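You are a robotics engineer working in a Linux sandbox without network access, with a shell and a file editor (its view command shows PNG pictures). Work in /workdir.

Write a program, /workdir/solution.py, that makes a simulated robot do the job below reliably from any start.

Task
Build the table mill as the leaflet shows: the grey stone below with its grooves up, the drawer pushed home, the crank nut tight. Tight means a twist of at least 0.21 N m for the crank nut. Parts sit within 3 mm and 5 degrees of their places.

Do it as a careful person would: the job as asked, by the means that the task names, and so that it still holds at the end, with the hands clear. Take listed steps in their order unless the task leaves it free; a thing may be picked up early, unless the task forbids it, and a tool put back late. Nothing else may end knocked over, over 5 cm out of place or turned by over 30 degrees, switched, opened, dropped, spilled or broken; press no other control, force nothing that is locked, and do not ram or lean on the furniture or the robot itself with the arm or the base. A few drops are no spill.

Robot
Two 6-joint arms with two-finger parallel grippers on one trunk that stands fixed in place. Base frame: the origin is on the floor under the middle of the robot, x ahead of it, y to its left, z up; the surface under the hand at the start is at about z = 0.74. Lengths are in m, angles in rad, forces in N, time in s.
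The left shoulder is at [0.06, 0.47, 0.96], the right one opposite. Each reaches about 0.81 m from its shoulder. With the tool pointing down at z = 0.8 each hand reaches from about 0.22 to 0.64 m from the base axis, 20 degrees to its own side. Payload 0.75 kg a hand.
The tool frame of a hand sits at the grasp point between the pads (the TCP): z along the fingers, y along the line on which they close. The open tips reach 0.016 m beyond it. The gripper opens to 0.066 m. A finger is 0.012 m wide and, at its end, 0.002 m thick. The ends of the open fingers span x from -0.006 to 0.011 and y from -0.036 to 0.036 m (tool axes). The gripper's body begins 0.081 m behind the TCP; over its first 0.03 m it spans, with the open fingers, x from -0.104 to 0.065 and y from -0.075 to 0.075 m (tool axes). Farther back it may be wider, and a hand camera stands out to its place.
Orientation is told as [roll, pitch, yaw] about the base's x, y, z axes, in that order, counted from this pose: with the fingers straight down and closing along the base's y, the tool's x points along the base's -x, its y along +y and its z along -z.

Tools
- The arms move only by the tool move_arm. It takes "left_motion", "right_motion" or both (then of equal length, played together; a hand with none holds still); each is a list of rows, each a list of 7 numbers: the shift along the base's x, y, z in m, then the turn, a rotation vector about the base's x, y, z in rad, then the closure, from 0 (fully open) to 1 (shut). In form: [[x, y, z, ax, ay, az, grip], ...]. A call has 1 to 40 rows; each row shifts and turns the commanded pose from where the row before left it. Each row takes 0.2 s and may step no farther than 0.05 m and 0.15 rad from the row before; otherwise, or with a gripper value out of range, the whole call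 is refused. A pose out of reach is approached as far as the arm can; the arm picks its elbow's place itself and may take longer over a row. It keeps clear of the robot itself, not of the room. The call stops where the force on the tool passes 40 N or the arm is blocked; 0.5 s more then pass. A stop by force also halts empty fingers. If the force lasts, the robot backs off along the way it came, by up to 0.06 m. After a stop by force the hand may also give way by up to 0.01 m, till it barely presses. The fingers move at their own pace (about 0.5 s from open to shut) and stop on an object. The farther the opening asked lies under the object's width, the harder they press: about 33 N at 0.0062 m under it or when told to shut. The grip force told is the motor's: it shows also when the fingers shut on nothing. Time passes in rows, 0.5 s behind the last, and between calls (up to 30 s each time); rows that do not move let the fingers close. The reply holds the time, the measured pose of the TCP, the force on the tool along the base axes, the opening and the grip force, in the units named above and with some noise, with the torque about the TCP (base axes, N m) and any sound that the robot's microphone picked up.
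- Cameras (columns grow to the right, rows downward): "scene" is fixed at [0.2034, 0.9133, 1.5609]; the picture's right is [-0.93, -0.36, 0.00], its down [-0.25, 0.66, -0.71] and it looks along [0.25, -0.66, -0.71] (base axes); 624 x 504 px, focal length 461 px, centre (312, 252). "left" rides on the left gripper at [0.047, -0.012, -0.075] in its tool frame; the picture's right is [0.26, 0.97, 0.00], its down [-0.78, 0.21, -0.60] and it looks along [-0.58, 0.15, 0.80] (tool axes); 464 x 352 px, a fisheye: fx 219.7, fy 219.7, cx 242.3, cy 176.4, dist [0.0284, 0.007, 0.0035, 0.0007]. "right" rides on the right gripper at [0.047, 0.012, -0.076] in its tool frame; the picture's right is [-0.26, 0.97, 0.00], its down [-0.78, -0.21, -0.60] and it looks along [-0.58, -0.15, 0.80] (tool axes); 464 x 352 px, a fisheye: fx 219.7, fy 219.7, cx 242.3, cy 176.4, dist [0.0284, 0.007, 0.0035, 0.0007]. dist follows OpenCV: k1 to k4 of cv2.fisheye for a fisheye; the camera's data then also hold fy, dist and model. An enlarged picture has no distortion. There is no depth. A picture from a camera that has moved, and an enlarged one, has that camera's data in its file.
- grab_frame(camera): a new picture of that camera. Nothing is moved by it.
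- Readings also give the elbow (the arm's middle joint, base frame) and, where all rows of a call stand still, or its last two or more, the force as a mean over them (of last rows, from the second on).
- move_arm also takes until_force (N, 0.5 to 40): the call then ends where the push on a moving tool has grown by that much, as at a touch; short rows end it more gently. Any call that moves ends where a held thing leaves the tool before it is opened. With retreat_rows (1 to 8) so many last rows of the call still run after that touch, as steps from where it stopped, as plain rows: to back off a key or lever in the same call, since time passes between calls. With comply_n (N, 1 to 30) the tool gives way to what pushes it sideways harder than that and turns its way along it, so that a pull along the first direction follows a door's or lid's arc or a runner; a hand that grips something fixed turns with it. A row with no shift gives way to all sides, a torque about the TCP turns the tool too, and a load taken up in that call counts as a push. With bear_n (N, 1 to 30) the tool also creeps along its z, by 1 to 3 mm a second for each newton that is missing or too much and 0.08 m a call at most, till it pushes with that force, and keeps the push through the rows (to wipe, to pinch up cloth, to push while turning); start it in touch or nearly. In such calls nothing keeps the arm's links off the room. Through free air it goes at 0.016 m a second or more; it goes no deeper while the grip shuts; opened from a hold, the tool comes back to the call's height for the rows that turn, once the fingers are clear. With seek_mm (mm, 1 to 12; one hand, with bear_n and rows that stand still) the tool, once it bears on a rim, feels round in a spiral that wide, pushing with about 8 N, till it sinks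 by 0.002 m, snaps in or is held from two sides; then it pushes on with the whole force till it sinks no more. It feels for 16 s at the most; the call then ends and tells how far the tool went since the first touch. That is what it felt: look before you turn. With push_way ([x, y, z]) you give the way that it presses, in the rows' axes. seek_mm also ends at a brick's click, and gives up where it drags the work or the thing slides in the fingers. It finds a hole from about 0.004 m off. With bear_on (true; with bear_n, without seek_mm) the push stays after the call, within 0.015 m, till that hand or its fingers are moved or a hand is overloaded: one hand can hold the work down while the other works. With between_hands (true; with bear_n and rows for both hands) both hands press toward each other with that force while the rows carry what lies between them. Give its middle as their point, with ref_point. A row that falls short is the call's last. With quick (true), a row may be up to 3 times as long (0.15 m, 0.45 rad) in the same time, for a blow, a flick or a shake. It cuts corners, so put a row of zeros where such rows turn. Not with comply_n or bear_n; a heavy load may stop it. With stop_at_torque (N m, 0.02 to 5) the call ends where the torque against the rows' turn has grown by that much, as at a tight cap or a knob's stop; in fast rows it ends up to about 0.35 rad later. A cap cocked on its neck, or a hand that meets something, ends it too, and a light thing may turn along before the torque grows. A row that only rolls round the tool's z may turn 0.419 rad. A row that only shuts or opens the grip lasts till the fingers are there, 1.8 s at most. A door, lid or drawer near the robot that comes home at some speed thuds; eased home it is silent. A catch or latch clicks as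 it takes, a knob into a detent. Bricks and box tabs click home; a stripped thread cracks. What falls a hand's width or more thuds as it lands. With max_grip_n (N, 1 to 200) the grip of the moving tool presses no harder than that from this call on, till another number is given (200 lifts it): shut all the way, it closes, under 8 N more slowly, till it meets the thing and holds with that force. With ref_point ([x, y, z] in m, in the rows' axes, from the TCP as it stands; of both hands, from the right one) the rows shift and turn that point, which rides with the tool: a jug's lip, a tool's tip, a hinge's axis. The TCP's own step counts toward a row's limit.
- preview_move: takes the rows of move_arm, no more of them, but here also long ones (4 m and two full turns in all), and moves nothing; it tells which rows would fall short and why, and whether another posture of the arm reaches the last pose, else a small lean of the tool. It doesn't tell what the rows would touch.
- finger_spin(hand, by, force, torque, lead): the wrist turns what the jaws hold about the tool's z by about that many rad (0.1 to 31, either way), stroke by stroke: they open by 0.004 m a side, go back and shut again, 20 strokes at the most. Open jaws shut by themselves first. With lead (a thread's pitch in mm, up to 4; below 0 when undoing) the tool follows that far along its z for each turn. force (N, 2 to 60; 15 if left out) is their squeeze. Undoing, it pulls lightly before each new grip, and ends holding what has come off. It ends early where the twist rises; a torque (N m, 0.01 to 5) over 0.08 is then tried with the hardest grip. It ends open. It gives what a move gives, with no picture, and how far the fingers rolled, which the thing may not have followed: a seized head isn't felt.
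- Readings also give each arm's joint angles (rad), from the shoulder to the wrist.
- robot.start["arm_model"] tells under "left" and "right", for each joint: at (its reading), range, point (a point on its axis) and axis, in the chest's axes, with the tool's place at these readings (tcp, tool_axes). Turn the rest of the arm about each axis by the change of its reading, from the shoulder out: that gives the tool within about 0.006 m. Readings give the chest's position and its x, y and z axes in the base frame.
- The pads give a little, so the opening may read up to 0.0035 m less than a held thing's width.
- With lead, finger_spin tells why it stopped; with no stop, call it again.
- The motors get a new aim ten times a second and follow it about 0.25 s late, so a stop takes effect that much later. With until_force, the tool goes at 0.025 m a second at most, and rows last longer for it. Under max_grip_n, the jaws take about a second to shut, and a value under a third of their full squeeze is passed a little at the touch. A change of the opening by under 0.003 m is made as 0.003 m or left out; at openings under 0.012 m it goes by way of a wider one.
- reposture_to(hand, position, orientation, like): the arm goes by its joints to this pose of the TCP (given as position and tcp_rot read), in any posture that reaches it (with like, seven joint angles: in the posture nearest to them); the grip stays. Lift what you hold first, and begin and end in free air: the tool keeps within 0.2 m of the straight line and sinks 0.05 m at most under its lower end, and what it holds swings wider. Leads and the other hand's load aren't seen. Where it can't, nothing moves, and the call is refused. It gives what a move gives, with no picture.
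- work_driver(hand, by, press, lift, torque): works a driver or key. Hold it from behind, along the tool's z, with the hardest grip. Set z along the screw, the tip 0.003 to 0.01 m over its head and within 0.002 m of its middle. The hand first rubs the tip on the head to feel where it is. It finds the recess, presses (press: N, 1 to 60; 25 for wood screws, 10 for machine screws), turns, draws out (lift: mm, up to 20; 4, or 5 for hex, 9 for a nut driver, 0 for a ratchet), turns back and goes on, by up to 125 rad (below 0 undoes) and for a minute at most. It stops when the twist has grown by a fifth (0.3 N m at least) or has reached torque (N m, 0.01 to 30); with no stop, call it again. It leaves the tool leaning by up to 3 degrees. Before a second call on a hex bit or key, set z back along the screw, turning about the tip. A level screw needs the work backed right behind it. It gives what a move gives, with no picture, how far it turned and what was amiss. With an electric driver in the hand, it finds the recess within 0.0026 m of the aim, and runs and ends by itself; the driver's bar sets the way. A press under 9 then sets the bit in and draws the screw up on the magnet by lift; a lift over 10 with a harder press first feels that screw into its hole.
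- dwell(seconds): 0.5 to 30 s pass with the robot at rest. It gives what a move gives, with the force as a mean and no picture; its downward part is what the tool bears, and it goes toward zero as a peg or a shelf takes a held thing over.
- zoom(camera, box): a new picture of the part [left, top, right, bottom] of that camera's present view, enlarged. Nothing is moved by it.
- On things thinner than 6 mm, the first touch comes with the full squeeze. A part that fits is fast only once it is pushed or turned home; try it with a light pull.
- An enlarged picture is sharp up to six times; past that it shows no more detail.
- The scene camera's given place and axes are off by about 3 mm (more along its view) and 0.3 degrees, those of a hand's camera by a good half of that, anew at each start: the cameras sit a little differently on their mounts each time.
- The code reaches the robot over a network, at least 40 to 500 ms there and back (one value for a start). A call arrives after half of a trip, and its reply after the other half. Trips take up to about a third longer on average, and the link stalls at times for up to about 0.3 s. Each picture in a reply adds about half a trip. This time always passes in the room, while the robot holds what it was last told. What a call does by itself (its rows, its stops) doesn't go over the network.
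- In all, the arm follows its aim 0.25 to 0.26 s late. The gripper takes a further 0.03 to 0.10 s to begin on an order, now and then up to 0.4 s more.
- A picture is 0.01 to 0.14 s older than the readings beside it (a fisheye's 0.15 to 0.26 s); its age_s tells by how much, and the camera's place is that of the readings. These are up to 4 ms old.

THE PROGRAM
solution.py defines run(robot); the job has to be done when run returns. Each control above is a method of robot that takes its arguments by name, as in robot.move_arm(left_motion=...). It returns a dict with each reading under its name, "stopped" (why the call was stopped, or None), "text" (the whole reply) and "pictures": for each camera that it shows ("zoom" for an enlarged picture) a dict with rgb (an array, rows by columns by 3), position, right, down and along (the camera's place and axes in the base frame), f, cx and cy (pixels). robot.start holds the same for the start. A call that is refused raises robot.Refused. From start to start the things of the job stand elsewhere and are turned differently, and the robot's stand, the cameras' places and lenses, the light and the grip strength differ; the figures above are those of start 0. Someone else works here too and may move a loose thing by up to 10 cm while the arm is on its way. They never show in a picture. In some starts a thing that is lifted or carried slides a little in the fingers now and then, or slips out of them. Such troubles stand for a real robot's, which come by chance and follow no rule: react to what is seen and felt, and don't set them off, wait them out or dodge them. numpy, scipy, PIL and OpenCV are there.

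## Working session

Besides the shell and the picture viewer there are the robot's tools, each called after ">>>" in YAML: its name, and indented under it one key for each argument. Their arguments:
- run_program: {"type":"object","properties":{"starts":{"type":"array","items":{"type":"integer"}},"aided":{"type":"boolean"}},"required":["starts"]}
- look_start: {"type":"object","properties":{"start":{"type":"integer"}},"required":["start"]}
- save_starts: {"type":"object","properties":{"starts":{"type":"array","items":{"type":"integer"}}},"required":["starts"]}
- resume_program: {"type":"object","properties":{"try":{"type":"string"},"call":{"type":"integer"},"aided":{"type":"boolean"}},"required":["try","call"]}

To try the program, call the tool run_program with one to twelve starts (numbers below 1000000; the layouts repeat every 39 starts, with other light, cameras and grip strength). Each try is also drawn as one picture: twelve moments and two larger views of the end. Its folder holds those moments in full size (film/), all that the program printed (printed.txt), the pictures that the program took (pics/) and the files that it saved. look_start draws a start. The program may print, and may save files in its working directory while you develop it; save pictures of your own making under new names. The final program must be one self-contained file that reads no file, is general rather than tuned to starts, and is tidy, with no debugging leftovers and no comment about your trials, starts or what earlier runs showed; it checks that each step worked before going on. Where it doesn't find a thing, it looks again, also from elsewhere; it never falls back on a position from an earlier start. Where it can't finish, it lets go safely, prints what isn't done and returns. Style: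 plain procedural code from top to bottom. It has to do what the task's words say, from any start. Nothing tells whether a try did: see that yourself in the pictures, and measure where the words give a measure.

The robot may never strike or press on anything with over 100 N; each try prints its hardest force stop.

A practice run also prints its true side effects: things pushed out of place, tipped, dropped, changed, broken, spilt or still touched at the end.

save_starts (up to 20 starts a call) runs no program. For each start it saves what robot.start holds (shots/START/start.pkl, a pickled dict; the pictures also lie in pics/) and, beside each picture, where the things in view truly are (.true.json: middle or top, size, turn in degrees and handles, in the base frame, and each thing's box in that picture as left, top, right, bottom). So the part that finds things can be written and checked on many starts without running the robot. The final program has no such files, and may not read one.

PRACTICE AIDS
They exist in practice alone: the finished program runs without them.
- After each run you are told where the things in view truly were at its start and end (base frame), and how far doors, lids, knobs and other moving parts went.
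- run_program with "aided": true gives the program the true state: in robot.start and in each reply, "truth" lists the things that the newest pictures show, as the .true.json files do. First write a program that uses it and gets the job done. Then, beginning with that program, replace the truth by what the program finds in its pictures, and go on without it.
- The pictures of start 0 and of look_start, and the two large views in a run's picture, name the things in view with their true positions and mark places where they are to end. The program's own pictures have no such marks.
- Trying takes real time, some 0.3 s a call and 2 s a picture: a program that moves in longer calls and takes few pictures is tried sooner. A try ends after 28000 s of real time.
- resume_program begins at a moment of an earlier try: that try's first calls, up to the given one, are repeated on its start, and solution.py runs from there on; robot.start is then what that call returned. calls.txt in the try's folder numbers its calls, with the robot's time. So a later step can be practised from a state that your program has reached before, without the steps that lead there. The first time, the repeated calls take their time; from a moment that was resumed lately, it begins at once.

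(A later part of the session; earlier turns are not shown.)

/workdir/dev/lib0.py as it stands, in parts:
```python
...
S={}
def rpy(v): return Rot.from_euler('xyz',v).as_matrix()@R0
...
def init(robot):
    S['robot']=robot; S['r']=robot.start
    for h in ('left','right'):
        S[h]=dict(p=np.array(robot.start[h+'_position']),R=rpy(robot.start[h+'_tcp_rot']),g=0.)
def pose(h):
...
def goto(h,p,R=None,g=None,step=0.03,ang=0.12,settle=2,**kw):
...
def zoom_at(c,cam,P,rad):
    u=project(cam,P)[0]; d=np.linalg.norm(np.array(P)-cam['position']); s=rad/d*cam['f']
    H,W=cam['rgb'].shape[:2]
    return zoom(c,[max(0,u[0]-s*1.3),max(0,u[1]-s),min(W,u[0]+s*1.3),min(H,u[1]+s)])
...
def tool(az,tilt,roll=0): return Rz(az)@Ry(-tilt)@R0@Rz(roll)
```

View /workdir/tmp/a.png

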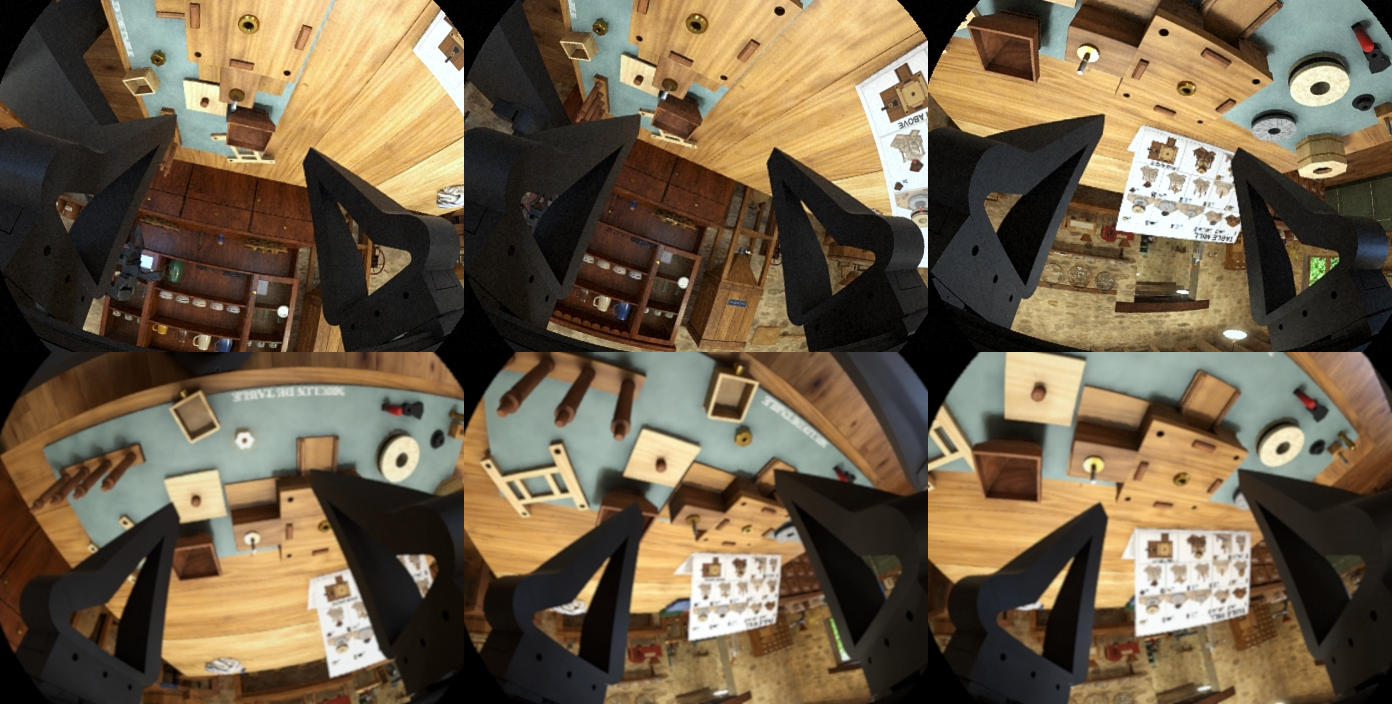

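```bash
cd /workdir; mkdir -p src; cat > src/10_geom.py <<'E'
import cv2
import numpy as np
from scipy.spatial.transform import Rotation

MM = 0.001
DEG = np.pi / 180
UP = np.array([0.0, 0.0, 1.0])


# ---------------------------------------------------------------- poses (4 x 4 matrices)

def rot(vector):
    return cv2.Rodrigues(np.asarray(vector, float))[0]


def rotvec(R):
    return Rotation.from_matrix(R).as_rotvec()


def rot_x(a):
    return rot([a, 0, 0])


def rot_y(a):
    return rot([0, a, 0])


def rot_z(a):
    return rot([0, 0, a])


def pose(p=(0, 0, 0), R=np.eye(3)):
    T = np.eye(4)
    T[:3, :3] = R
    T[:3, 3] = p
    return T


def inv(T):
    return pose(-T[:3, :3].T @ T[:3, 3], T[:3, :3].T)


def apply(T, points):
    return np.asarray(points) @ T[:3, :3].T + T[:3, 3]


def shifted(T, shift):
    return pose(T[:3, 3] + shift, T[:3, :3])


def twist(d, centre):
    """The motion that shifts by d[:3] and turns by d[3:] about centre."""
    R = rot(d[3:])
    return pose(centre + d[:3] - R @ centre, R)


def difference(A, B):
    """Shift and turn that take pose B to pose A."""
    return np.r_[A[:3, 3] - B[:3, 3], rotvec(A[:3, :3] @ B[:3, :3].T)]


def norm(v):
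    return np.linalg.norm(v, axis=-1)


def unit(v):
    return v / np.maximum(norm(v), 1e-12)[..., None]


def wrap(a, period=2 * np.pi):
    return (a + period / 2) % period - period / 2


def heading(v):
    return np.arctan2(v[1], v[0])


def lean(T):
    return np.arccos(np.clip(T[2, 2], -1, 1))


def turn_between(a, b):
    """The shortest turn that takes direction a to direction b."""
    axis = np.cross(a, b)
    return rot(unit(axis) * np.arctan2(norm(axis), a @ b))


# ---------------------------------------------------------------- solids (given in mm)

def skin(rings, paint, closed=False):
    """A solid from rings of points, each anticlockwise seen from above, listed from the bottom up."""
    rings = np.array(rings, float)
    m, n = rings.shape[:2]
    paints = [paint] * m if isinstance(paint, str) else paint
    i = np.arange(n)
    faces, colours = [], []
    for k in range(m if closed else m - 1):
        a, b = k * n + i, k * n + (i + 1) % n
        c, d = (k + 1) % m * n + (i + 1) % n, (k + 1) % m * n + i
        faces += [np.c_[a, b, c], np.c_[a, c, d]]
        colours += [paints[k]] * 2 * n
    points = rings.reshape(-1, 3)
    if not closed:
        points = np.r_[points, [rings[0].mean(0), rings[-1].mean(0)]]
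        top = (m - 1) * n
        faces += [np.c_[(i + 1) % n, i, i * 0 + m * n], np.c_[top + i, top + (i + 1) % n, i * 0 + m * n + 1]]
        colours += [paints[0]] * n + [paints[-1]] * n
    return points, np.concatenate(faces), colours


def lathe(profile, paint, n=24, at=(0, 0), hollow=False):
    """A turned solid from (radius, z) pairs; with few sides the radius is that of the flats."""
    a = (np.arange(n) + 0.5) * 2 * np.pi / n
    k = 1 / np.cos(np.pi / n) ** (1 if n <= 8 else 0.67)
    return skin([np.c_[at[0] + k * r * np.cos(a), at[1] + k * r * np.sin(a), a * 0 + z] for r, z in profile],
                paint, hollow)


def prism(outline, z0, z1, paint):
    return skin([[(x, y, z) for x, y in outline] for z in (z0, z1)], paint)


def rectangle(x0, x1, y0, y1, z, inset=0):
    return [(x0 + inset, y0 + inset, z), (x1 - inset, y0 + inset, z), (x1 - inset, y1 - inset, z),
            (x0 + inset, y1 - inset, z)]


def box(x0, x1, y0, y1, z0, z1, paint, bevel=0):
    rings = [rectangle(x0, x1, y0, y1, z0), rectangle(x0, x1, y0, y1, z1 - bevel)]
    return skin(rings + ([rectangle(x0, x1, y0, y1, z1, bevel)] if bevel else []), paint)


def hole(x, y, z, r):
    """A hole is drawn as a dark spot."""
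    return lathe([(r, z - 0.5), (r, z + 0.02)], 'dark', 16, (x, y))


def placed(solid, R=np.eye(3), shift=(0, 0, 0)):
    faces = solid[1] if np.linalg.det(R) > 0 else solid[1][:, ::-1]
    return solid[0] @ R.T + shift, faces, solid[2]


def mesh(*solids):
    """Joins solids and lists their edges with the faces on both sides."""
    first = np.cumsum([0] + [len(s[0]) for s in solids])
    V = np.concatenate([s[0] for s in solids]) * MM
    F = np.concatenate([s[1] + k for s, k in zip(solids, first)])
    paint = np.concatenate([s[2] for s in solids])
    area = np.cross(V[F[:, 1]] - V[F[:, 0]], V[F[:, 2]] - V[F[:, 0]]) / 2
    N = unit(area)
    ends = np.sort(F[:, [0, 1, 1, 2, 2, 0]].reshape(-1, 2), axis=1)
    order = np.lexsort(ends.T)
    sides = (order // 3).reshape(-1, 2)
    bend = (N[sides[:, 0]] * N[sides[:, 1]]).sum(1)
    drawn = (bend < np.cos(24 * DEG)) | (paint[sides[:, 0]] != paint[sides[:, 1]])
    keep = drawn | (bend < 0.9999)
    centre = (V.min(0) + V.max(0)) / 2
    return dict(V=V, F=F, N=N, area=norm(area), paint=paint, E=ends[order[::2]][keep], sides=sides[keep],
                drawn=drawn[keep], centre=centre, radius=norm(V - centre).max())
E
cat > src/30_vision.py <<'E'


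# ---------------------------------------------------------------- pictures and rays

def picture(data):
    """A picture with its camera's pose and its colour gradients."""
    R = np.array([data['right'], data['down'], data['along']], float).T
    image = cv2.GaussianBlur(data['rgb'].astype(np.float32), (0, 0), 0.8)
    light = cv2.GaussianBlur(image.mean(2), (0, 0), 3)
    gain = (1 / (light + 30))[..., None] / 8
    valid = np.ones(light.shape, np.uint8)
    dist = data['dist'] if data.get('model') == 'fisheye' else None
    if dist is not None:
        v, u = np.indices(light.shape)
        valid = (np.hypot(u - data['cx'], v - data['cy']) < 1.08 * data['f']).astype(np.uint8)
    valid = cv2.erode(valid, np.ones((7, 7)), borderType=cv2.BORDER_CONSTANT, borderValue=0)
    return dict(T=pose(data['position'], Rotation.from_matrix(R).as_matrix()), f=data['f'], dist=dist, image=image,
                c=np.array([data['cx'], data['cy']]) - 0.5, valid=valid, gain=gain[..., 0] * 8,
                gx=cv2.Sobel(image, -1, 1, 0) / 8, gy=cv2.Sobel(image, -1, 0, 1) / 8)


def project(pic, points):
    X = (points - pic['T'][:3, 3]) @ pic['T'][:3, :3]
    if pic['dist'] is None:
        return X[..., :2] / np.maximum(X[..., 2:], 1e-4) * pic['f'] + pic['c']
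    r = np.maximum(np.hypot(X[..., 0], X[..., 1]), 1e-9)
    a = np.arctan2(r, X[..., 2])
    a = a * np.polyval(np.r_[pic['dist'][::-1], 1], a * a)
    return X[..., :2] * (a / r * pic['f'])[..., None] + pic['c']


def pixel(pic, layer, u):
    """The values of an array at the nearest pixels."""
    h, w = pic['valid'].shape
    return layer[np.clip(u[..., 1] + 0.5, 0, h - 1).astype(int), np.clip(u[..., 0] + 0.5, 0, w - 1).astype(int)]


def hidden(eye, points, bodies, slack=0.5 * MM):
    """Which points lie behind one of the bodies, (mesh, pose) pairs, as seen from eye."""
    out = np.zeros(len(points), bool)
    rays = points - eye
    length = norm(rays)
    rays = rays / length[:, None]
    for m, T in bodies:
        to = apply(T, m['centre']) - eye
        along = np.clip(rays @ to, 0, length)
        near = np.nonzero(~out & (norm(rays * along[:, None] - to) < m['radius']))[0]
        if len(near):
            corners = (apply(T, m['V']) - eye)[m['F']]
            a, b, c = corners.transpose(1, 0, 2)
            walls = np.array([np.cross(b, c), np.cross(c, a), np.cross(a, b)])
            volume = (walls[0] * a).sum(1)
            front = volume < -1e-14
            walls = (walls[:, front] / volume[front, None]).astype(np.float32)
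            ends = (rays[near] * (length[near, None] - slack)).astype(np.float32)
            u, v, w = ends @ walls[0].T, ends @ walls[1].T, ends @ walls[2].T
            out[near] = ((u >= 0) & (v >= 0) & (w >= 0) & (u + v + w > 1)).any(1)
    return out


def outline(pic, bodies, others=(), gap=3.0, most=700):
    """Points on the edges of the bodies that the picture shows, with the edges' directions."""
    eye = pic['T'][:3, 3]
    starts, ends = [], []
    for m, T in bodies:
        front = ((apply(inv(T), eye) - m['V'][m['F'][:, 0]]) * m['N']).sum(1)[m['sides']] > 0
        E = m['E'][(m['drawn'] & front.any(1)) | (front[:, 0] != front[:, 1])]
        starts.append(apply(T, m['V'][E[:, 0]]))
        ends.append(apply(T, m['V'][E[:, 1]]))
    a, b = np.concatenate(starts), np.concatenate(ends)
    total = np.r_[0, np.cumsum(norm(unit(a - eye) - unit(b - eye)) * pic['f'] + 1e-9)]
    at = np.arange(0.5, total[-1], max(gap, total[-1] / (5 * most)))
    k = np.searchsorted(total, at) - 1
    points = a[k] + (b - a)[k] * ((at - total[k]) / (total[k + 1] - total[k]))[:, None]
    seen = np.nonzero(pixel(pic, pic['valid'], project(pic, points)))[0]
    seen = seen[~hidden(eye, points[seen], list(others) + list(bodies))]
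    if len(seen) > most:
        seen = seen[np.linspace(0, len(seen) - 1, most).astype(int)]
    return points[seen], unit(b - a)[k[seen]]


def linearise(pic, points, along, centre):
    """Pixels, edge normals, and the pixels' change under a small motion about centre."""
    u = project(pic, points)
    J = np.stack([(project(pic, points + e * 1e-5) - u) / 1e-5 for e in np.eye(3)], -1)
    t = unit((J @ along[:, :, None])[..., 0])
    return u, np.c_[-t[:, 1], t[:, 0]], np.concatenate([J, np.cross((points - centre)[:, None], J)], -1)


def edge_peaks(pic, u, n, reach):
    """Offsets and strengths of the picture's edges along the normals."""
    s = np.arange(-reach - 1, reach + 2)
    at = (u[:, None] + s[:, None] * n[:, None]).astype(np.float32)
    gx, gy = [cv2.remap(pic[k], at, None, cv2.INTER_CUBIC, borderMode=cv2.BORDER_REPLICATE) for k in ('gx', 'gy')]
    nx, ny = n[:, 0, None, None], n[:, 1, None, None]
    across, along = norm(gx * nx + gy * ny), norm(gy * nx - gx * ny)
    left, mid, right = across[:, :-2], across[:, 1:-1], across[:, 2:]
    peak = (mid > left) & (mid >= right)
    offset = s[1:-1] + np.where(peak, 0.5 * (left - right) / np.minimum(left - 2 * mid + right, -1e-6), 0)
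    g = np.maximum(mid - 1.5 * along[:, 1:-1], 0) * pixel(pic, pic['gain'] * pic['valid'], at[:, 1:-1])
    return offset, peak * g * g / (g * g + 0.045 ** 2)


def edge_maps(pic, spread):
    """For eight edge directions, how near each pixel is to such an edge."""
    if spread not in pic:
        maps = []
        size = 2 * int(2 * spread) + 1
        for a in np.arange(8) * np.pi / 8:
            c, s = np.cos(a), np.sin(a)
            across, along = norm(pic['gx'] * c + pic['gy'] * s), norm(pic['gy'] * c - pic['gx'] * s)
            g = np.maximum(across - 1.2 * along, 0) * pic['gain'] * pic['valid']
            g = (g * g / (g * g + 0.05 ** 2)).astype(np.float32)
            wide = cv2.dilate(g, cv2.getStructuringElement(cv2.MORPH_ELLIPSE, (size // 2 | 1, size // 2 | 1)))
            wide = cv2.GaussianBlur(wide, (0, 0), spread / 2)
            maps.append((wide - 0.6 * cv2.GaussianBlur(wide, (0, 0), 3 * spread + 3)) * pic['valid'])
        pic[spread] = np.array(maps)
    return pic[spread]


def edge_votes(pic, u, n, spread):
    """The edge maps' values at pixels u (..., points, 2) for edges with normals n."""
    maps = edge_maps(pic, spread)
    _, h, w = maps.shape
    k = np.round(np.arctan2(n[:, 1], n[:, 0]) / (np.pi / 8)).astype(int) % 8
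    return maps[k, np.clip(u[..., 1] + 0.5, 0, h - 1).astype(int), np.clip(u[..., 0] + 0.5, 0, w - 1).astype(int)]


# ---------------------------------------------------------------- fitting models to pictures

def spread_of(shift, turn):
    """A prior as a matrix whose columns are standard deviations of the motion."""
    return np.diag(np.r_[np.broadcast_to(shift, 3), np.broadcast_to(turn, 3)].astype(float))


def rough_guesses(pic, bodies, others, centre, prior, count):
    """The likeliest motions of the bodies within the prior, by random search on the edge maps."""
    points, along = outline(pic, bodies, others, most=260)
    if len(points) < 12:
        return []
    u, n, J = linearise(pic, points, along, centre)
    J = (J @ prior).astype(np.float32)
    size, axes = np.linalg.eigh(np.einsum('nij,nik->jk', J, J) / len(u))
    size = np.sqrt(np.maximum(size, 1e-9))
    if size.max() < 1.5:
        return []
    rng = np.random.default_rng(0)
    z = rng.normal(size=(2500, prior.shape[1])) * 1.2
    for spread in (5, 3, 3, 2, 2):
        at = u + (z.astype(np.float32) @ J.reshape(-1, J.shape[2]).T).reshape(len(z), -1, 2)
        z = z[np.argsort(0.002 * (z * z).sum(1) - edge_votes(pic, at, n, spread).mean(1))]
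        best = []
        far = np.ones(len(z), bool)
        while far.any() and len(best) < 16:
            best.append(z[far.argmax()])
            far &= norm((z - best[-1]) @ axes * size) > spread
        best = np.array(best)
        noise = rng.normal(size=(70, *best.shape)) * np.minimum(0.4 * spread / size, 0.7) @ axes.T
        z = np.r_[best, (best + noise).reshape(-1, best.shape[1])]
    return list(best[:count])


def refine(pics, bodies, others, centre, prior, z, widths, most=700):
    """Draws the bodies' edges onto the pictures' edges. z is the motion in units of the prior."""
    fit = dict(motion=np.eye(4), score=0.0, count=0, support=0.0, info=np.zeros((6, 6)), z=z)
    for width in widths:
        motion = twist(prior @ z, centre)
        moved = [(m, motion @ T) for m, T in bodies]
        rows, offsets, strengths = [], [], []
        for pic in pics:
            points, along = outline(pic, moved, others, most=most)
            if len(points):
                u, n, J = linearise(pic, points, along, apply(motion, centre))
                offset, strength = edge_peaks(pic, u, n, int(2.5 * width + 2))
                rows.append((n[:, None] @ J)[:, 0])
                offsets.append(offset)
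                strengths.append(strength)
        if sum(map(len, rows)) < 8:
            return fit
        J, offset, strength = np.concatenate(rows), np.concatenate(offsets), np.concatenate(strengths)
        A = J @ prior
        step = np.zeros(len(z))
        for sigma in np.geomspace(width, max(0.6 * width, 0.6), 6):
            w = strength * np.exp(-0.5 * ((offset - (A @ step)[:, None]) / sigma) ** 2)
            total = w.sum(1)
            target = (w * offset).sum(1) / (total + 1e-9)
            weight = total / (total + 0.25) / (4 * sigma * sigma)
            H = A.T @ (A * weight[:, None]) + np.eye(len(z))
            step = np.linalg.solve(H, A.T @ (weight * target) - z)
        z = z + step
        match = (strength * np.exp(-0.5 * (offset - (A @ step)[:, None]) ** 2)).max(1)
        fit = dict(motion=twist(prior @ z, centre), score=match.mean(), count=len(J), support=match.sum(),
                   info=J.T @ (J * weight[:, None]), z=z)
    return fit


def align(pics, bodies, others, centre, prior, tries=4):
    """The common motion of the bodies that makes them agree best with the pictures."""
    starts = [np.zeros(prior.shape[1])] + rough_guesses(pics[0], bodies, others, centre, prior, tries)
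    fits = [refine(pics[:1], bodies, others, centre, prior, z, (2.5, 1.2), 300) for z in starts]
    best = max(fits, key=lambda f: f['score'] * f['count'] / (f['count'] + 15) - 0.002 * f['z'] @ f['z'])
    return refine(pics, bodies, others, centre, prior, best['z'], (2.0, 1.0))
E
cat > dev/models0.py <<'E'
PAR=dict(
 base=dict(top=58,half=85,tt=14,wall=82,bp=5,bpy=-175,bpx=85,bpy1=85,gx=33,gy=-171,gz=57,trx=-155,trw=40,ri=28,ro=37,rh=11,ho=68,hr=5.5,c0=64,c1=76,cl=18,ch=64,cb=2.5,br=13.5,bh=66,bh0=62,br1=9.5,bri=7,wr=15,wh=63,sy=-140,sr=4,sh=95,dw=28),
 mat=dict(x0=-235,x1=105,y0=-545,y1=415),
 bed=dict(r=50,h=24,ri=14,b0=6,b1=17),
 runner=dict(r=50,h=30,ri=17,b0=8,b1=21),
 case=dict(r=62,h=74,ri=24,t=8,b0=14,b1=20,b2=54,b3=60),
 lid=dict(a=49,z0=7,z1=12,kr=8,kh=31,kh0=28,kr1=5.5,ua=41),
 hopper=dict(a=48,h=72,z2=60,ai=43,a1=20,z1=20,fa=27,fz0=13,fz1=18,na=20,oi=12),
 frame=dict(lx=79,y0=57,y1=80,h=12,ho=68,hr=5.5,x0=21,x1=32,s0=21,s1=32),
 drawer=dict(x0=-25,x1=39,w=26,h=32,t=4,kz=16,kr0=4,kr1=7,kx=-39),
 rynd=dict(r=24,t=3,hr=16,hz=11,hr1=13.5,h=14,ri=5.6),
 damsel=dict(r=9.5,z0=12,z1=16,rw=6,z2=22,z3=26,r1=8,z4=52,r2=6,h=55),
 spindle=dict(r=5,h=64,z=60,r1=3),
 block=dict(a=17,h=30),
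 leg=dict(tr=5,z0=12,r=9,z1=22,rs=7.5,z2=108,z3=116,z4=127,h=130,r1=3),
 rack=dict(a=15,l=95,h=14),
 nut=dict(r=13.8,lobe=1.3,h=18,z0=5,ri=4.5,rn=9),
 crank=dict(hr=13,hh=14,ri=4.6,aw=6,az0=0,az1=8,ax=62,px=55,pr=7,ph=46,wx=-43,wx1=-38,ww=19,w0=6,wh=12),
)
def m_base(top,half,tt,wall,bp,bpy,bpx,bpy1,gx,gy,gz,trx,trw,ri,ro,rh,ho,hr,c0,c1,cl,ch,cb,br,bh,bh0,br1,bri,wr,wh,sy,sr,sh,dw):
    return mesh(box(-half,half,-half,half,top-tt,top,'oak'),box(-bpx,bpx,bpy,bpy1,0,bp,'oak'),
      box(-wall,wall,dw,wall,bp,top-tt,'oak'),box(-wall,wall,-wall,-dw,bp,top-tt,'oak'),box(-gx,gx,gy,-half,bp,gz,'oak'),
      box(trx,-bpx,-trw,trw,0,bp,'oak'),box(trx+2,-wall,ri,ro,bp,rh,'walnut'),box(trx+2,-wall,-ro,-ri,bp,rh,'walnut'),
      *[hole(a*ho,b*ho,top,hr) for a in(-1,1) for b in(-1,1)],
      *[placed(box(c0,c1,-cl,cl,top,ch,'walnut',cb),rot_z(k*np.pi/2)) for k in range(4)],
      lathe([(br,top),(br,bh0),(br1,bh),(bri,bh),(5.3,bh-2),(5.3,top)],'brass',hollow=True),
      lathe([(wr,gz),(wr,wh)],'brass',at=(0,sy)),lathe([(sr,wh),(sr,sh)],'steel',16,(0,sy)))
def m_mat(x0,x1,y0,y1): return mesh(box(x0,x1,y0,y1,-12,0,'mat'))
def m_bed(r,h,ri,b0,b1): return mesh(lathe([(r,0),(r,b0),(r,b1),(r,h),(ri,h),(ri,0)],['grey','dark','grey','grey','grey','grey'],40,hollow=True))
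def m_runner(r,h,ri,b0,b1): return mesh(lathe([(r,0),(r,b0),(r,b1),(r,h),(ri,h),(ri,0)],['cream','dark','cream','cream','cream','cream'],40,hollow=True))
def m_case(r,h,ri,t,b0,b1,b2,b3): return mesh(lathe([(r,0),(r,h),(ri,h),(ri,h-t),(r-6,h-t),(r-6,0)],'maple',8,hollow=True),*[lathe([(r+1,a),(r+1,b),(r-1,b),(r-1,a)],'brass',8,hollow=True) for a,b in((b0,b1),(b2,b3))])
def m_lid(a,z0,z1,kr,kh,kh0,kr1,ua): return mesh(box(-a,a,-a,a,z0,z1,'maple'),box(-ua,ua,-ua,ua,0,z0,'maple'),lathe([(kr,z1),(kr,kh0),(kr1,kh)],'walnut',16))
def m_hopper(a,h,z2,ai,a1,z1,fa,fz0,fz1,na,oi): return mesh(lathe([(na,0),(na,fz0),(fa,fz0),(fa,fz1),(a1,fz1),(a,z2),(a,h),(ai,h),(ai,z2),(oi,z1),(oi,0)],'walnut',4,hollow=True))
def m_frame(lx,y0,y1,h,ho,hr,x0,x1,s0,s1):
    half=[box(-lx,lx,y0,y1,0,h,'maple'),box(x0,x1,-y0,y0,0,h,'maple'),box(-x0,x0,s0,s1,0,h,'maple'),hole(ho,ho,h,hr),hole(-ho,ho,h,hr)]
    return mesh(*half,*[placed(s,rot_z(np.pi)) for s in half])
def m_drawer(x0,x1,w,h,t,kz,kr0,kr1,kx):
    return mesh(skin([rectangle(x0,x1,-w,w,0),rectangle(x0,x1,-w,w,h),rectangle(x0,x1,-w,w,h,t),rectangle(x0,x1,-w,w,3,t)],'maple'),placed(lathe([(kr0,-x0),(kr1,-kx-2),(kr1-1,-kx)],'brass',16),rot_y(-np.pi/2),(0,0,kz)))
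def m_rynd(r,t,hr,hz,hr1,h,ri): return mesh(lathe([(r,0),(r,t),(hr,t),(hr,hz),(hr1,h),(ri,h),(ri,0)],'iron',hollow=True))
def m_damsel(r,z0,z1,rw,z2,z3,r1,z4,r2,h): return mesh(lathe([(r,0),(r,z0),(rw,z1),(rw,z2),(r1,z3),(r1,z4),(r2,h)],'brass',16))
def m_spindle(r,h,z,r1): return mesh(lathe([(r1,0),(r,h-z),(r,z),(r1,h)],'steel',16))
def m_block(a,h): return mesh(box(-a,a,-a,a,0,h,'oak'))
def m_leg(tr,z0,r,z1,rs,z2,z3,z4,h,r1): return mesh(lathe([(r1,0),(tr,h-z4),(tr,z0),(r,z0),(r,z1),(rs,z1+2),(rs,z2-2),(r,z2),(r,z3),(tr,z3),(tr,z4),(r1,h)],'walnut',16))
def m_rack(a,l,h): return mesh(box(-a,a,-l,l,0,h,'walnut'))
def m_nut(r,lobe,h,z0,ri,rn):
    a=np.arange(36)*np.pi/18; ring=lambda r,z: np.c_[r*np.cos(a),r*np.sin(a),a*0+z]; s=r+lobe*np.cos(6*a)
    return mesh(skin([ring(rn,0),ring(rn,z0),ring(s,z0),ring(s,h),ring(ri,h),ring(ri,0)],'brass',True))
def m_crank(hr,hh,ri,aw,az0,az1,ax,px,pr,ph,wx,wx1,ww,w0,wh):
    return mesh(lathe([(hr,0),(hr,hh),(ri,hh),(ri,0)],'iron',hollow=True),box(10,ax,-aw,aw,az0,az1,'iron'),prism([(-10,w0),(wx1,ww),(wx,0),(wx1,-ww),(-10,-w0)],az0,wh,'iron'),lathe([(pr,az1),(pr,ph-3),(pr-2.5,ph)],'red',16,(px,0)))
def M(n,**k): return globals()['m_'+n](**{**PAR[n],**k})
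E
cat > dev/tools.py <<'E'
import pickle,json,time,sys,os
from PIL import Image
np.set_printoptions(precision=4,suppress=True,linewidth=200)
def draw(pic,bodies,others=(),scale=2,col=(0,255,0),im=None,gap=1.5):
    if im is None: im=cv2.resize(np.clip(pic['image'],0,255).astype(np.uint8),None,fx=scale,fy=scale,interpolation=cv2.INTER_CUBIC)
    P,_=outline(pic,bodies,others,gap=gap,most=4000)
    u=((project(pic,P)+.5)*scale).astype(int)
    ok=(u[:,0]>=0)&(u[:,1]>=0)&(u[:,0]<im.shape[1])&(u[:,1]<im.shape[0]); im[u[ok,1],u[ok,0]]=col
    return im
def sheet(ims,cols,name='tmp/a.png',width=None):
    h=max(i.shape[0] for i in ims); w=max(i.shape[1] for i in ims)
    out=np.zeros((h*((len(ims)+cols-1)//cols),w*cols,3),np.uint8)
    for k,i in enumerate(ims): out[k//cols*h:k//cols*h+i.shape[0],k%cols*w:k%cols*w+i.shape[1]]=i
    if width: out=cv2.resize(out,None,fx=width/out.shape[1],fy=width/out.shape[1],interpolation=cv2.INTER_AREA)
    Image.fromarray(out).save(name)
def truth(s):
    seen={}
    for c in ['scene','left','right']:
        for t in json.load(open(f'/workdir/shots/{s%39}/pics/000_{c}.true.json'))['things']: seen[(t['name'],tuple(t['centre']))]=t
    return list(seen.values())
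E
cat > dev/e1.py <<'E'
def run(robot):
    init(robot)
    out={}
    goto('right',[0.25,-0.45,1.05],rpy([0,0,0]),step=0.05)
    f=frame('scene')
    sgn=np.sign(f['position'][1]); h='left' if sgn>0 else 'right'
    o='right' if sgn>0 else 'left'
    goto(o,[0.3,-0.6*sgn,1.1],rpy([0,0,0]),step=0.05)
    P=np.array([0.50,0.25*sgn,1.0])
    v=P-f['position']; v/=np.linalg.norm(v)
    z=np.array([1.,0,-.5]); z-=v*(v@z); z/=np.linalg.norm(z)
    for name,R,g in (('y',np.c_[np.cross(-v*sgn,z),-v*sgn,z],0),('x',np.c_[v,np.cross(z,v),z],0),('xc',np.c_[v,np.cross(z,v),z],1)):
        goto(h,P,R,g,settle=5); print(name,S['r'][h+'_position'],S['r'][h+'_width'])
        p,Rr=pose(h)
        out['g'+name]=(zoom_at('scene',f,p-Rr[:,2]*.03,0.06),p,Rr,S['r'][h+'_width'])
        out['G'+name]=(zoom_at('scene',f,p-Rr[:,2]*.09,0.14),p,Rr,S['r'][h+'_width'])
    R=rpy([0,0,0])
    for g in (0,.25,.5,.75,1):
        goto(h,[0.45,0.3*sgn,.98],R,g,settle=5); out[f'own{g}']=(frame(h),*pose(h),S['r'][h+'_width'])
    goto(h,[0.3,0.2*sgn,1.15],R,0,step=.05)
    goto(h,[0.1,0.15*sgn,1.15],tool(-sgn*1.4,0),0,step=.05)
    f=frame('scene'); out['f']=f
    out['base']=zoom_at('scene',f,[0.52,0.13,0.79],0.13)
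    out['stud']=zoom_at('scene',f,[0.53,0.03,0.81],0.06)
    out['dr']=zoom_at('scene',f,[0.42,0.17,0.77],0.06)
    for i,t in enumerate(robot.start['truth']):
        out[t['name']+str(i)]=(zoom_at('scene',f,t['centre'],max(0.05,max(t['size'])*.65)),t)
    pickle.dump(out,open('looks.pkl','wb'))
E
cat dev/lib0.py dev/e1.py > solution.py
```

```text
(no output)
```

>>> run_program:
  starts: [7,2,31,25]
  aided: true

```text
start 7: the program ran to its end; ended at 41 s after 44 calls; force stops 0; side effects: none; picture: runs/010_start7/film.png
truly, at the start (base frame, m): flour drawer middle [0.302, -0.045, 0.768], turned -72.0 degrees; bed stone middle [0.565, 0.398, 0.764], turned 98.0 degrees; mill spindle middle [0.35, 0.52, 0.784], turned -90.0 degrees; iron rynd middle [0.378, 0.467, 0.759], turned -178.0 degrees; runner stone middle [0.415, 0.335, 0.767], turned -90.0 degrees; stone case middle [0.545, 0.577, 0.789], turned 109.0 degrees; brass damsel middle [0.314, 0.498, 0.779], turned -80.0 degrees; turned leg middle [0.35, -0.165, 0.817], turned -90.0 degrees; turned leg middle [0.35, -0.215, 0.817], turned -90.0 degrees; turned leg middle [0.35, -0.265, 0.817], turned -90.0 degrees; turned leg middle [0.35, -0.315, 0.817], turned -90.0 degrees; hopper frame middle [0.57, -0.272, 0.758], turned -66.0 degrees; mill hopper middle [0.565, -0.105, 0.788], turned -90.0 degrees; hopper lid middle [0.455, -0.075, 0.767], turned -90.0 degrees; crank handle middle [0.316, 0.337, 0.775], turned -90.0 degrees; crank nut middle [0.36, 0.025, 0.761], turned -90.0 degrees
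truly, at the end (base frame, m): flour drawer middle [0.302, -0.045, 0.768], turned -72.0 degrees; bed stone middle [0.565, 0.398, 0.764], turned 98.0 degrees; mill spindle middle [0.35, 0.52, 0.784], turned -90.0 degrees; iron rynd middle [0.378, 0.467, 0.759], turned -178.0 degrees; runner stone middle [0.415, 0.335, 0.767], turned -90.0 degrees; stone case middle [0.545, 0.577, 0.789], turned 109.0 degrees; brass damsel middle [0.314, 0.498, 0.779], turned -80.0 degrees; turned leg middle [0.35, -0.165, 0.817], turned -90.0 degrees; turned leg middle [0.35, -0.215, 0.817], turned -90.0 degrees; turned leg middle [0.35, -0.265, 0.817], turned -90.0 degrees; turned leg middle [0.35, -0.315, 0.817], turned -90.0 degrees; hopper frame middle [0.57, -0.272, 0.758], turned -66.0 degrees; mill hopper middle [0.565, -0.105, 0.788], turned -90.0 degrees; hopper lid middle [0.455, -0.075, 0.767], turned -90.0 degrees; crank handle middle [0.316, 0.337, 0.775], turned -90.0 degrees; crank nut middle [0.36, 0.025, 0.761], turned -90.0 degrees
y [0.4981, 0.2473, 1.0026] 0.0659
x [0.4977, 0.2503, 0.9998] 0.0659
xc [0.4981, 0.2495, 0.9994] 0.0

start 2: the program ran to its end; ended at 58 s after 44 calls; force stops 0; side effects: none; picture: runs/010_start2/film.png
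truly, at the start (base frame, m): flour drawer middle [0.348, -0.08, 0.768], turned -90.0 degrees; bed stone middle [0.523, 0.332, 0.764], turned -113.0 degrees; mill spindle middle [0.35, 0.52, 0.784], turned -90.0 degrees; iron rynd middle [0.274, 0.525, 0.757], turned -107.0 degrees; runner stone middle [0.316, 0.407, 0.767], turned 72.0 degrees; stone case middle [0.532, 0.512, 0.789], turned 14.0 degrees; brass damsel middle [0.4, 0.494, 0.779], turned 163.0 degrees; turned leg middle [0.35, -0.165, 0.817], turned -90.0 degrees; turned leg middle [0.35, -0.215, 0.817], turned -90.0 degrees; turned leg middle [0.35, -0.265, 0.817], turned -90.0 degrees; turned leg middle [0.35, -0.315, 0.817], turned -90.0 degrees; hopper frame middle [0.49, -0.339, 0.758], turned 155.0 degrees; mill hopper middle [0.565, -0.105, 0.788], turned -90.0 degrees; hopper lid middle [0.455, -0.075, 0.767], turned -90.0 degrees; crank handle middle [0.305, 0.277, 0.775], turned 128.0 degrees; crank nut middle [0.36, 0.025, 0.761], turned -90.0 degrees
truly, at the end (base frame, m): flour drawer middle [0.348, -0.08, 0.768], turned -90.0 degrees; bed stone middle [0.523, 0.332, 0.764], turned -113.0 degrees; mill spindle middle [0.35, 0.52, 0.784], turned -90.0 degrees; iron rynd middle [0.274, 0.525, 0.757], turned -107.0 degrees; runner stone middle [0.316, 0.407, 0.767], turned 72.0 degrees; stone case middle [0.532, 0.512, 0.789], turned 14.0 degrees; brass damsel middle [0.4, 0.494, 0.779], turned 163.0 degrees; turned leg middle [0.35, -0.165, 0.817], turned -90.0 degrees; turned leg middle [0.35, -0.215, 0.817], turned -90.0 degrees; turned leg middle [0.35, -0.265, 0.817], turned -90.0 degrees; turned leg middle [0.35, -0.315, 0.817], turned -90.0 degrees; hopper frame middle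 [0.49, -0.339, 0.758], turned 155.0 degrees; mill hopper middle [0.565, -0.105, 0.788], turned -90.0 degrees; hopper lid middle [0.455, -0.075, 0.767], turned -90.0 degrees; crank handle middle [0.305, 0.277, 0.775], turned 128.0 degrees; crank nut middle [0.36, 0.025, 0.761], turned -90.0 degrees
y [0.4963, -0.2538, 1.0001] 0.066
x [0.4989, -0.2527, 1.0033] 0.066
xc [0.4987, -0.2524, 1.004] 0.0

start 31: the program ran to its end; ended at 41 s after 44 calls; force stops 0; side effects: none; picture: runs/010_start31/film.png
truly, at the start (base frame, m): flour drawer middle [0.319, -0.086, 0.768], turned -23.0 degrees; bed stone middle [0.56, 0.335, 0.764], turned -90.0 degrees; mill spindle middle [0.35, 0.52, 0.784], turned -90.0 degrees; iron rynd middle [0.395, 0.498, 0.759], turned -10.0 degrees; runner stone middle [0.407, 0.346, 0.767], turned -10.0 degrees; stone case middle [0.59, 0.552, 0.788], turned -116.0 degrees; brass damsel middle [0.308, 0.256, 0.779], turned -5.0 degrees; turned leg middle [0.35, -0.165, 0.817], turned -90.0 degrees; turned leg middle [0.35, -0.215, 0.817], turned -90.0 degrees; turned leg middle [0.35, -0.265, 0.817], turned -90.0 degrees; turned leg middle [0.35, -0.315, 0.817], turned -90.0 degrees; hopper frame middle [0.536, -0.311, 0.758], turned 169.0 degrees; mill hopper middle [0.591, -0.105, 0.788], turned -24.0 degrees; hopper lid middle [0.455, -0.075, 0.767], turned -90.0 degrees; crank handle middle [0.309, 0.133, 0.775], turned 106.0 degrees; crank nut middle [0.36, 0.025, 0.761], turned -90.0 degrees
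truly, at the end (base frame, m): flour drawer middle [0.319, -0.086, 0.768], turned -23.0 degrees; bed stone middle [0.56, 0.335, 0.764], turned -90.0 degrees; mill spindle middle [0.35, 0.52, 0.784], turned -90.0 degrees; iron rynd middle [0.395, 0.498, 0.759], turned -10.0 degrees; runner stone middle [0.407, 0.346, 0.767], turned -10.0 degrees; stone case middle [0.59, 0.552, 0.788], turned -116.0 degrees; brass damsel middle [0.308, 0.256, 0.779], turned -5.0 degrees; turned leg middle [0.35, -0.165, 0.817], turned -90.0 degrees; turned leg middle [0.35, -0.215, 0.817], turned -90.0 degrees; turned leg middle [0.35, -0.265, 0.817], turned -90.0 degrees; turned leg middle [0.35, -0.315, 0.817], turned -90.0 degrees; hopper frame middle [0.536, -0.311, 0.758], turned 169.0 degrees; mill hopper middle [0.591, -0.105, 0.788], turned -24.0 degrees; hopper lid middle [0.455, -0.075, 0.767], turned -90.0 degrees; crank handle middle [0.309, 0.133, 0.775], turned 106.0 degrees; crank nut middle [0.36, 0.025, 0.761], turned -90.0 degrees
y [0.4998, 0.2465, 1.0009] 0.0659
x [0.4996, 0.2487, 0.9993] 0.0659
xc [0.4995, 0.2489, 0.9993] 0.0

start 25: the program ran to its end; ended at 45 s after 44 calls; force stops 0; side effects: none; picture: runs/010_start25/film.png
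truly, at the start (base frame, m): flour drawer middle [0.333, -0.078, 0.768], turned 67.0 degrees; bed stone middle [0.602, 0.351, 0.764], turned 81.0 degrees; mill spindle middle [0.35, 0.52, 0.784], turned -90.0 degrees; iron rynd middle [0.339, 0.588, 0.756], turned 104.0 degrees; runner stone middle [0.415, 0.335, 0.767], turned -90.0 degrees; stone case middle [0.574, 0.57, 0.789], turned 38.0 degrees; brass damsel middle [0.443, 0.462, 0.779], turned -5.0 degrees; turned leg middle [0.35, -0.165, 0.817], turned -90.0 degrees; turned leg middle [0.35, -0.215, 0.817], turned -90.0 degrees; turned leg middle [0.35, -0.265, 0.817], turned -90.0 degrees; turned leg middle [0.35, -0.315, 0.817], turned -90.0 degrees; hopper frame middle [0.577, -0.304, 0.758], turned -153.0 degrees; mill hopper middle [0.565, -0.105, 0.788], turned -90.0 degrees; hopper lid middle [0.455, -0.075, 0.767], turned -90.0 degrees; crank handle middle [0.293, 0.446, 0.775], turned -114.0 degrees; crank nut middle [0.36, 0.025, 0.761], turned -90.0 degrees
truly, at the end (base frame, m): flour drawer middle [0.333, -0.078, 0.768], turned 67.0 degrees; bed stone middle [0.602, 0.351, 0.764], turned 81.0 degrees; mill spindle middle [0.35, 0.52, 0.784], turned -90.0 degrees; iron rynd middle [0.339, 0.588, 0.756], turned 104.0 degrees; runner stone middle [0.415, 0.335, 0.767], turned -90.0 degrees; stone case middle [0.574, 0.57, 0.789], turned 38.0 degrees; brass damsel middle [0.443, 0.462, 0.779], turned -5.0 degrees; turned leg middle [0.35, -0.165, 0.817], turned -90.0 degrees; turned leg middle [0.35, -0.215, 0.817], turned -90.0 degrees; turned leg middle [0.35, -0.265, 0.817], turned -90.0 degrees; turned leg middle [0.35, -0.315, 0.817], turned -90.0 degrees; hopper frame middle [0.577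, -0.304, 0.758], turned -153.0 degrees; mill hopper middle [0.565, -0.105, 0.788], turned -90.0 degrees; hopper lid middle [0.455, -0.075, 0.767], turned -90.0 degrees; crank handle middle [0.293, 0.446, 0.775], turned -114.0 degrees; crank nut middle [0.36, 0.025, 0.761], turned -90.0 degrees
y [0.4989, -0.2501, 1.0032] 0.0661
x [0.4989, -0.2506, 1.0035] 0.0661
xc [0.4991, -0.2506, 1.0038] 0.0
```

```bash
cd /workdir
cat > dev/env.py <<'E'
for _f in ('src/10_geom.py','src/30_vision.py','dev/models0.py','dev/tools.py'): exec(open('/workdir/'+_f).read())
E
cat > tmp/g.py <<'E'
exec(open('dev/env.py').read())
o=pickle.load(open('runs/010_start31/looks.pkl','rb'))
ims=[]
for k in ('gy','gx','gxc','Gy','Gx','own1'):
    z,p,R,w=o[k]; pic=picture(z); T=pose(p,R)
    if k[0]=='o':
        ims.append(cv2.resize((255*(z['rgb']/255.)**.5).astype(np.uint8),(600,455))); continue
    # orthographic-like resample on tool plane
    s=5 if k[0]=='g' else 2; n=600
    a,b=np.meshgrid((np.arange(n)-n/2)/s,(np.arange(n)-n+(150 if s==5 else 80))/s)
    P=np.stack([a,a*0,b],-1) if k[1]=='y' else np.stack([a*0,a,b],-1)
    u=project(pic,apply(T,P*MM)).astype(np.float32)
    im=cv2.remap((255*(z['rgb']/255.)**.5).astype(np.uint8),u,None,cv2.INTER_CUBIC)
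    g=10 if s==5 else 50
    for v in range(-300,301,g):
        x=int(v*s+n/2); y=int(v*s+n-(150 if s==5 else 80))
        if 0<=x<n: im[::5,x]=(0,255,255); cv2.putText(im,str(v),(x,12),0,.4,(255,255,0))
        if 0<=y<n: im[y,::5]=(0,255,255); cv2.putText(im,str(v),(0,y),0,.4,(255,255,0))
    ims.append(im)
sheet(ims,3)
E
python3 tmp/g.py
```

```text
(no output)
```

View /workdir/tmp/a.png

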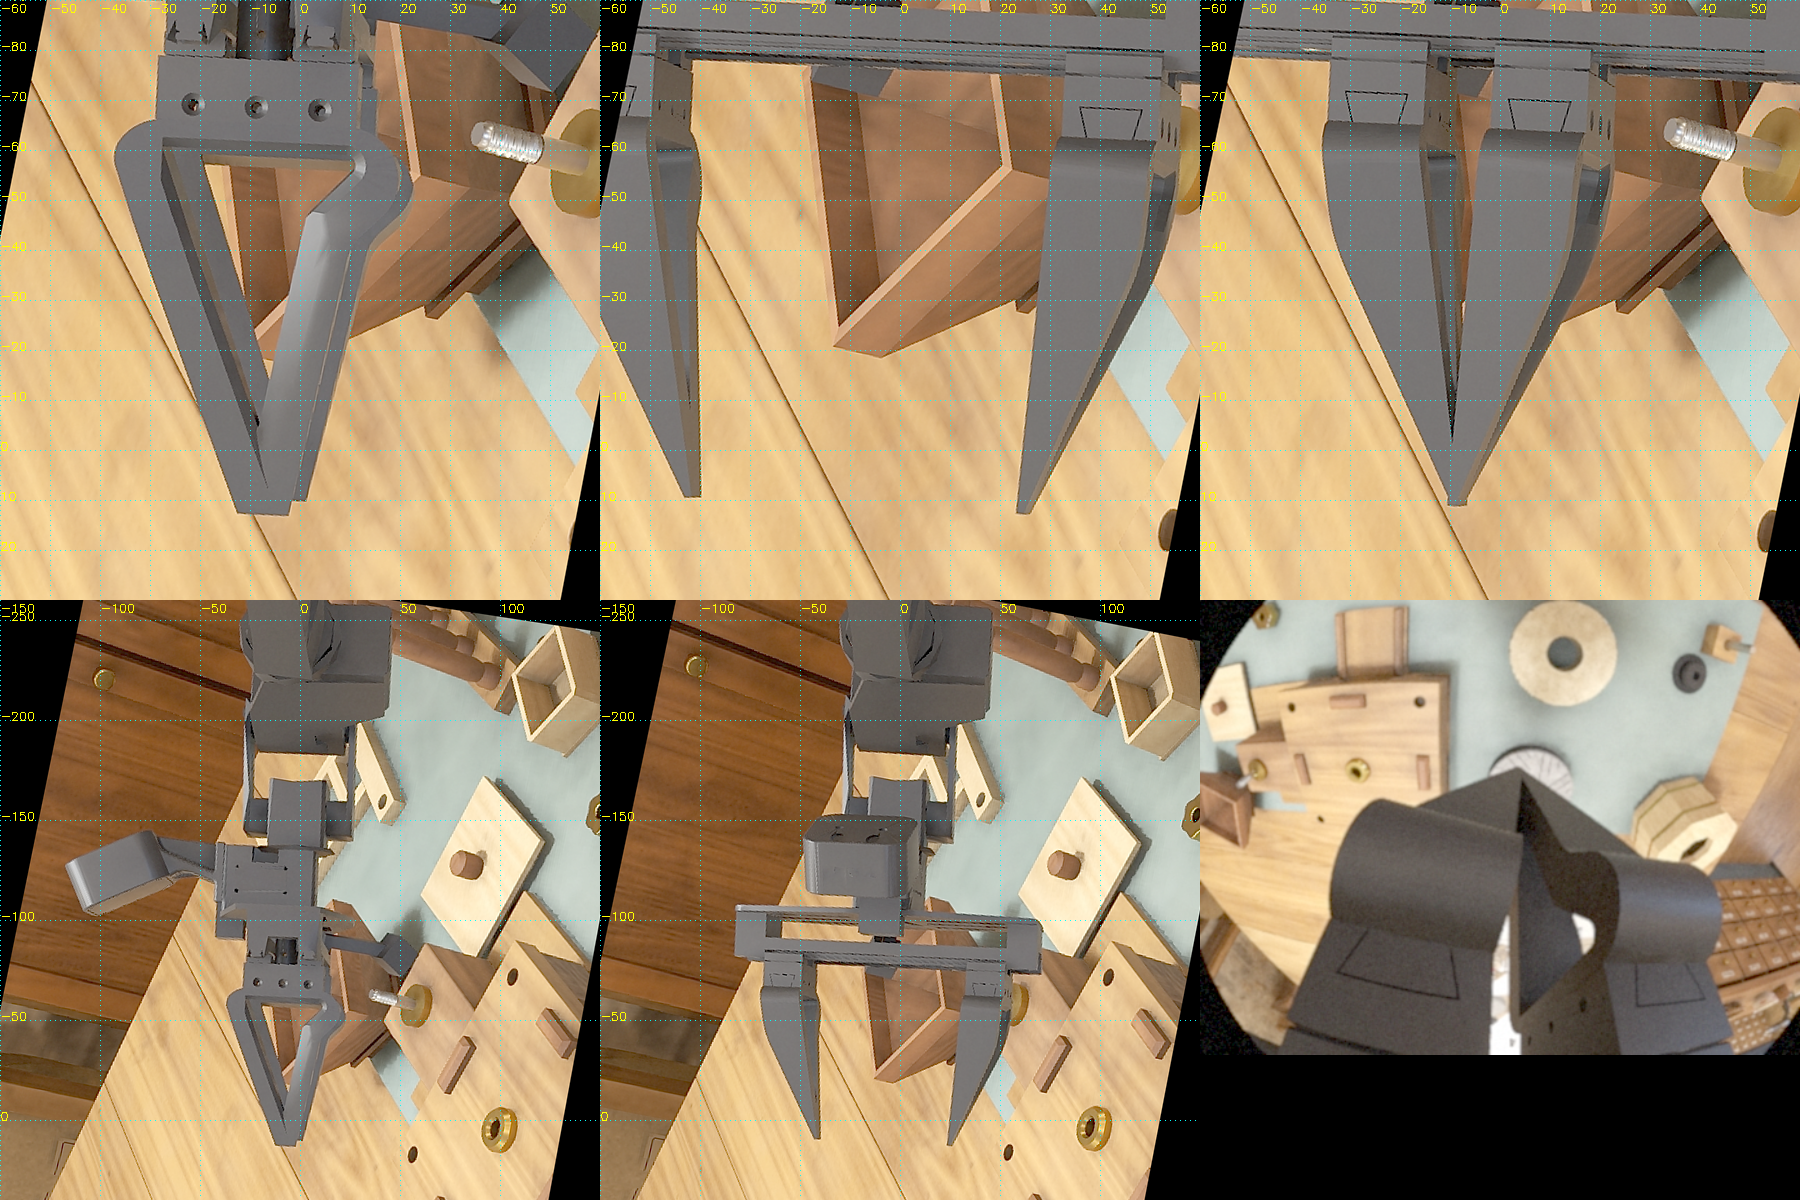

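```bash
cd /workdir; cat > dev/photo.py <<'E'
exec(open('/workdir/dev/env.py').read())
NAME={'flour drawer':'drawer','bed stone':'bed','mill spindle':'spindle','iron rynd':'rynd','runner stone':'runner','stone case':'case','brass damsel':'damsel','turned leg':'leg','hopper frame':'frame','mill hopper':'hopper','hopper lid':'lid','crank handle':'crank','crank nut':'nut'}
YAW0={'drawer':90,'crank':0,'frame':90,'nut':0}
def true_pose(t,mesh_):
    n=NAME[t['name']]; R=rot_z((t['yaw']+YAW0.get(n,0))*DEG); c=mesh_['centre']*[1,1,0]
    return pose(np.r_[t['centre'][:2],0.752]-R@c,R)
def scene_bodies(ts,ms):
    B=[]
    sp=[t for t in ts if t['name']=='mill spindle'][0]['centre']; off=np.r_[sp[0]-.35,sp[1]-.52,0]
    Tb=pose(np.array([.525,.165,.752])+off)
    B=[['base',Tb],['mat',Tb],['block',pose(np.array([.35,.52,.752])+off)],['rack',pose(np.array([.35,-.24,.752])+off)]]
    for t in ts:
        if t['tilt']==0: B.append([NAME[t['name']],true_pose(t,ms[NAME[t['name']]])])
    return B
E
cat > tmp/p1.py <<'E'
exec(open('dev/photo.py').read())
if os.path.exists('dev/par.json'):
    for n,p in json.load(open('dev/par.json')).items(): PAR[n].update(p)
ms={n:M(n) for n in PAR}
s=int(sys.argv[1]); o=pickle.load(open(f'runs/010_start{s}/looks.pkl','rb'))
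B=scene_bodies(truth(s),ms); bodies=[(ms[n],T) for n,T in B]
f=picture(o['f']); t0=time.time()
pics={k:picture(v[0] if isinstance(v,tuple) else v) for k,v in o.items() if k[0] not in 'gGo' and k!='f'}
c=np.array([.5,.1,.76]); pr=spread_of(.004,.006)
fit=align([f],bodies,[],c,pr); print(fit['score'],pr@fit['z'],time.time()-t0)
fit=refine(list(pics.values()),bodies,[],c,pr,fit['z'],(4,2,1)); print(fit['score'],pr@fit['z'],time.time()-t0)
ims=[]
for k,p in pics.items():
    if any(w in k for w in sys.argv[2].split(',')):
        p['T']=inv(fit['motion'])@p['T']; p['image']=255*(p['image']/255).clip(0,1)**.7; ims.append(draw(p,bodies,scale=1,gap=3))
sheet(ims[:6],3)
E
python3 tmp/p1.py 31 base,dr,stud,spindle,case; cp tmp/a.png tmp/b.png;  python3 tmp/p1.py 2 leg7,frame,mill\ h,lid,crank
```

```text
0.459600165575418 [ 0.0049 -0.001  -0.0002  0.0021  0.0009 -0.0005] 1.5829792022705078
0.23542626581809067 [ 0.0054 -0.002  -0.0011 -0.0002 -0.0005 -0.001 ] 1.9129126071929932
0.48924464750022073 [ 0.0073 -0.0003  0.0049  0.0047  0.0055 -0.0046] 1.101456642150879
0.33060148241130705 [ 0.0078  0.0027  0.0045  0.0033 -0.0024 -0.0033] 1.4151277542114258
```

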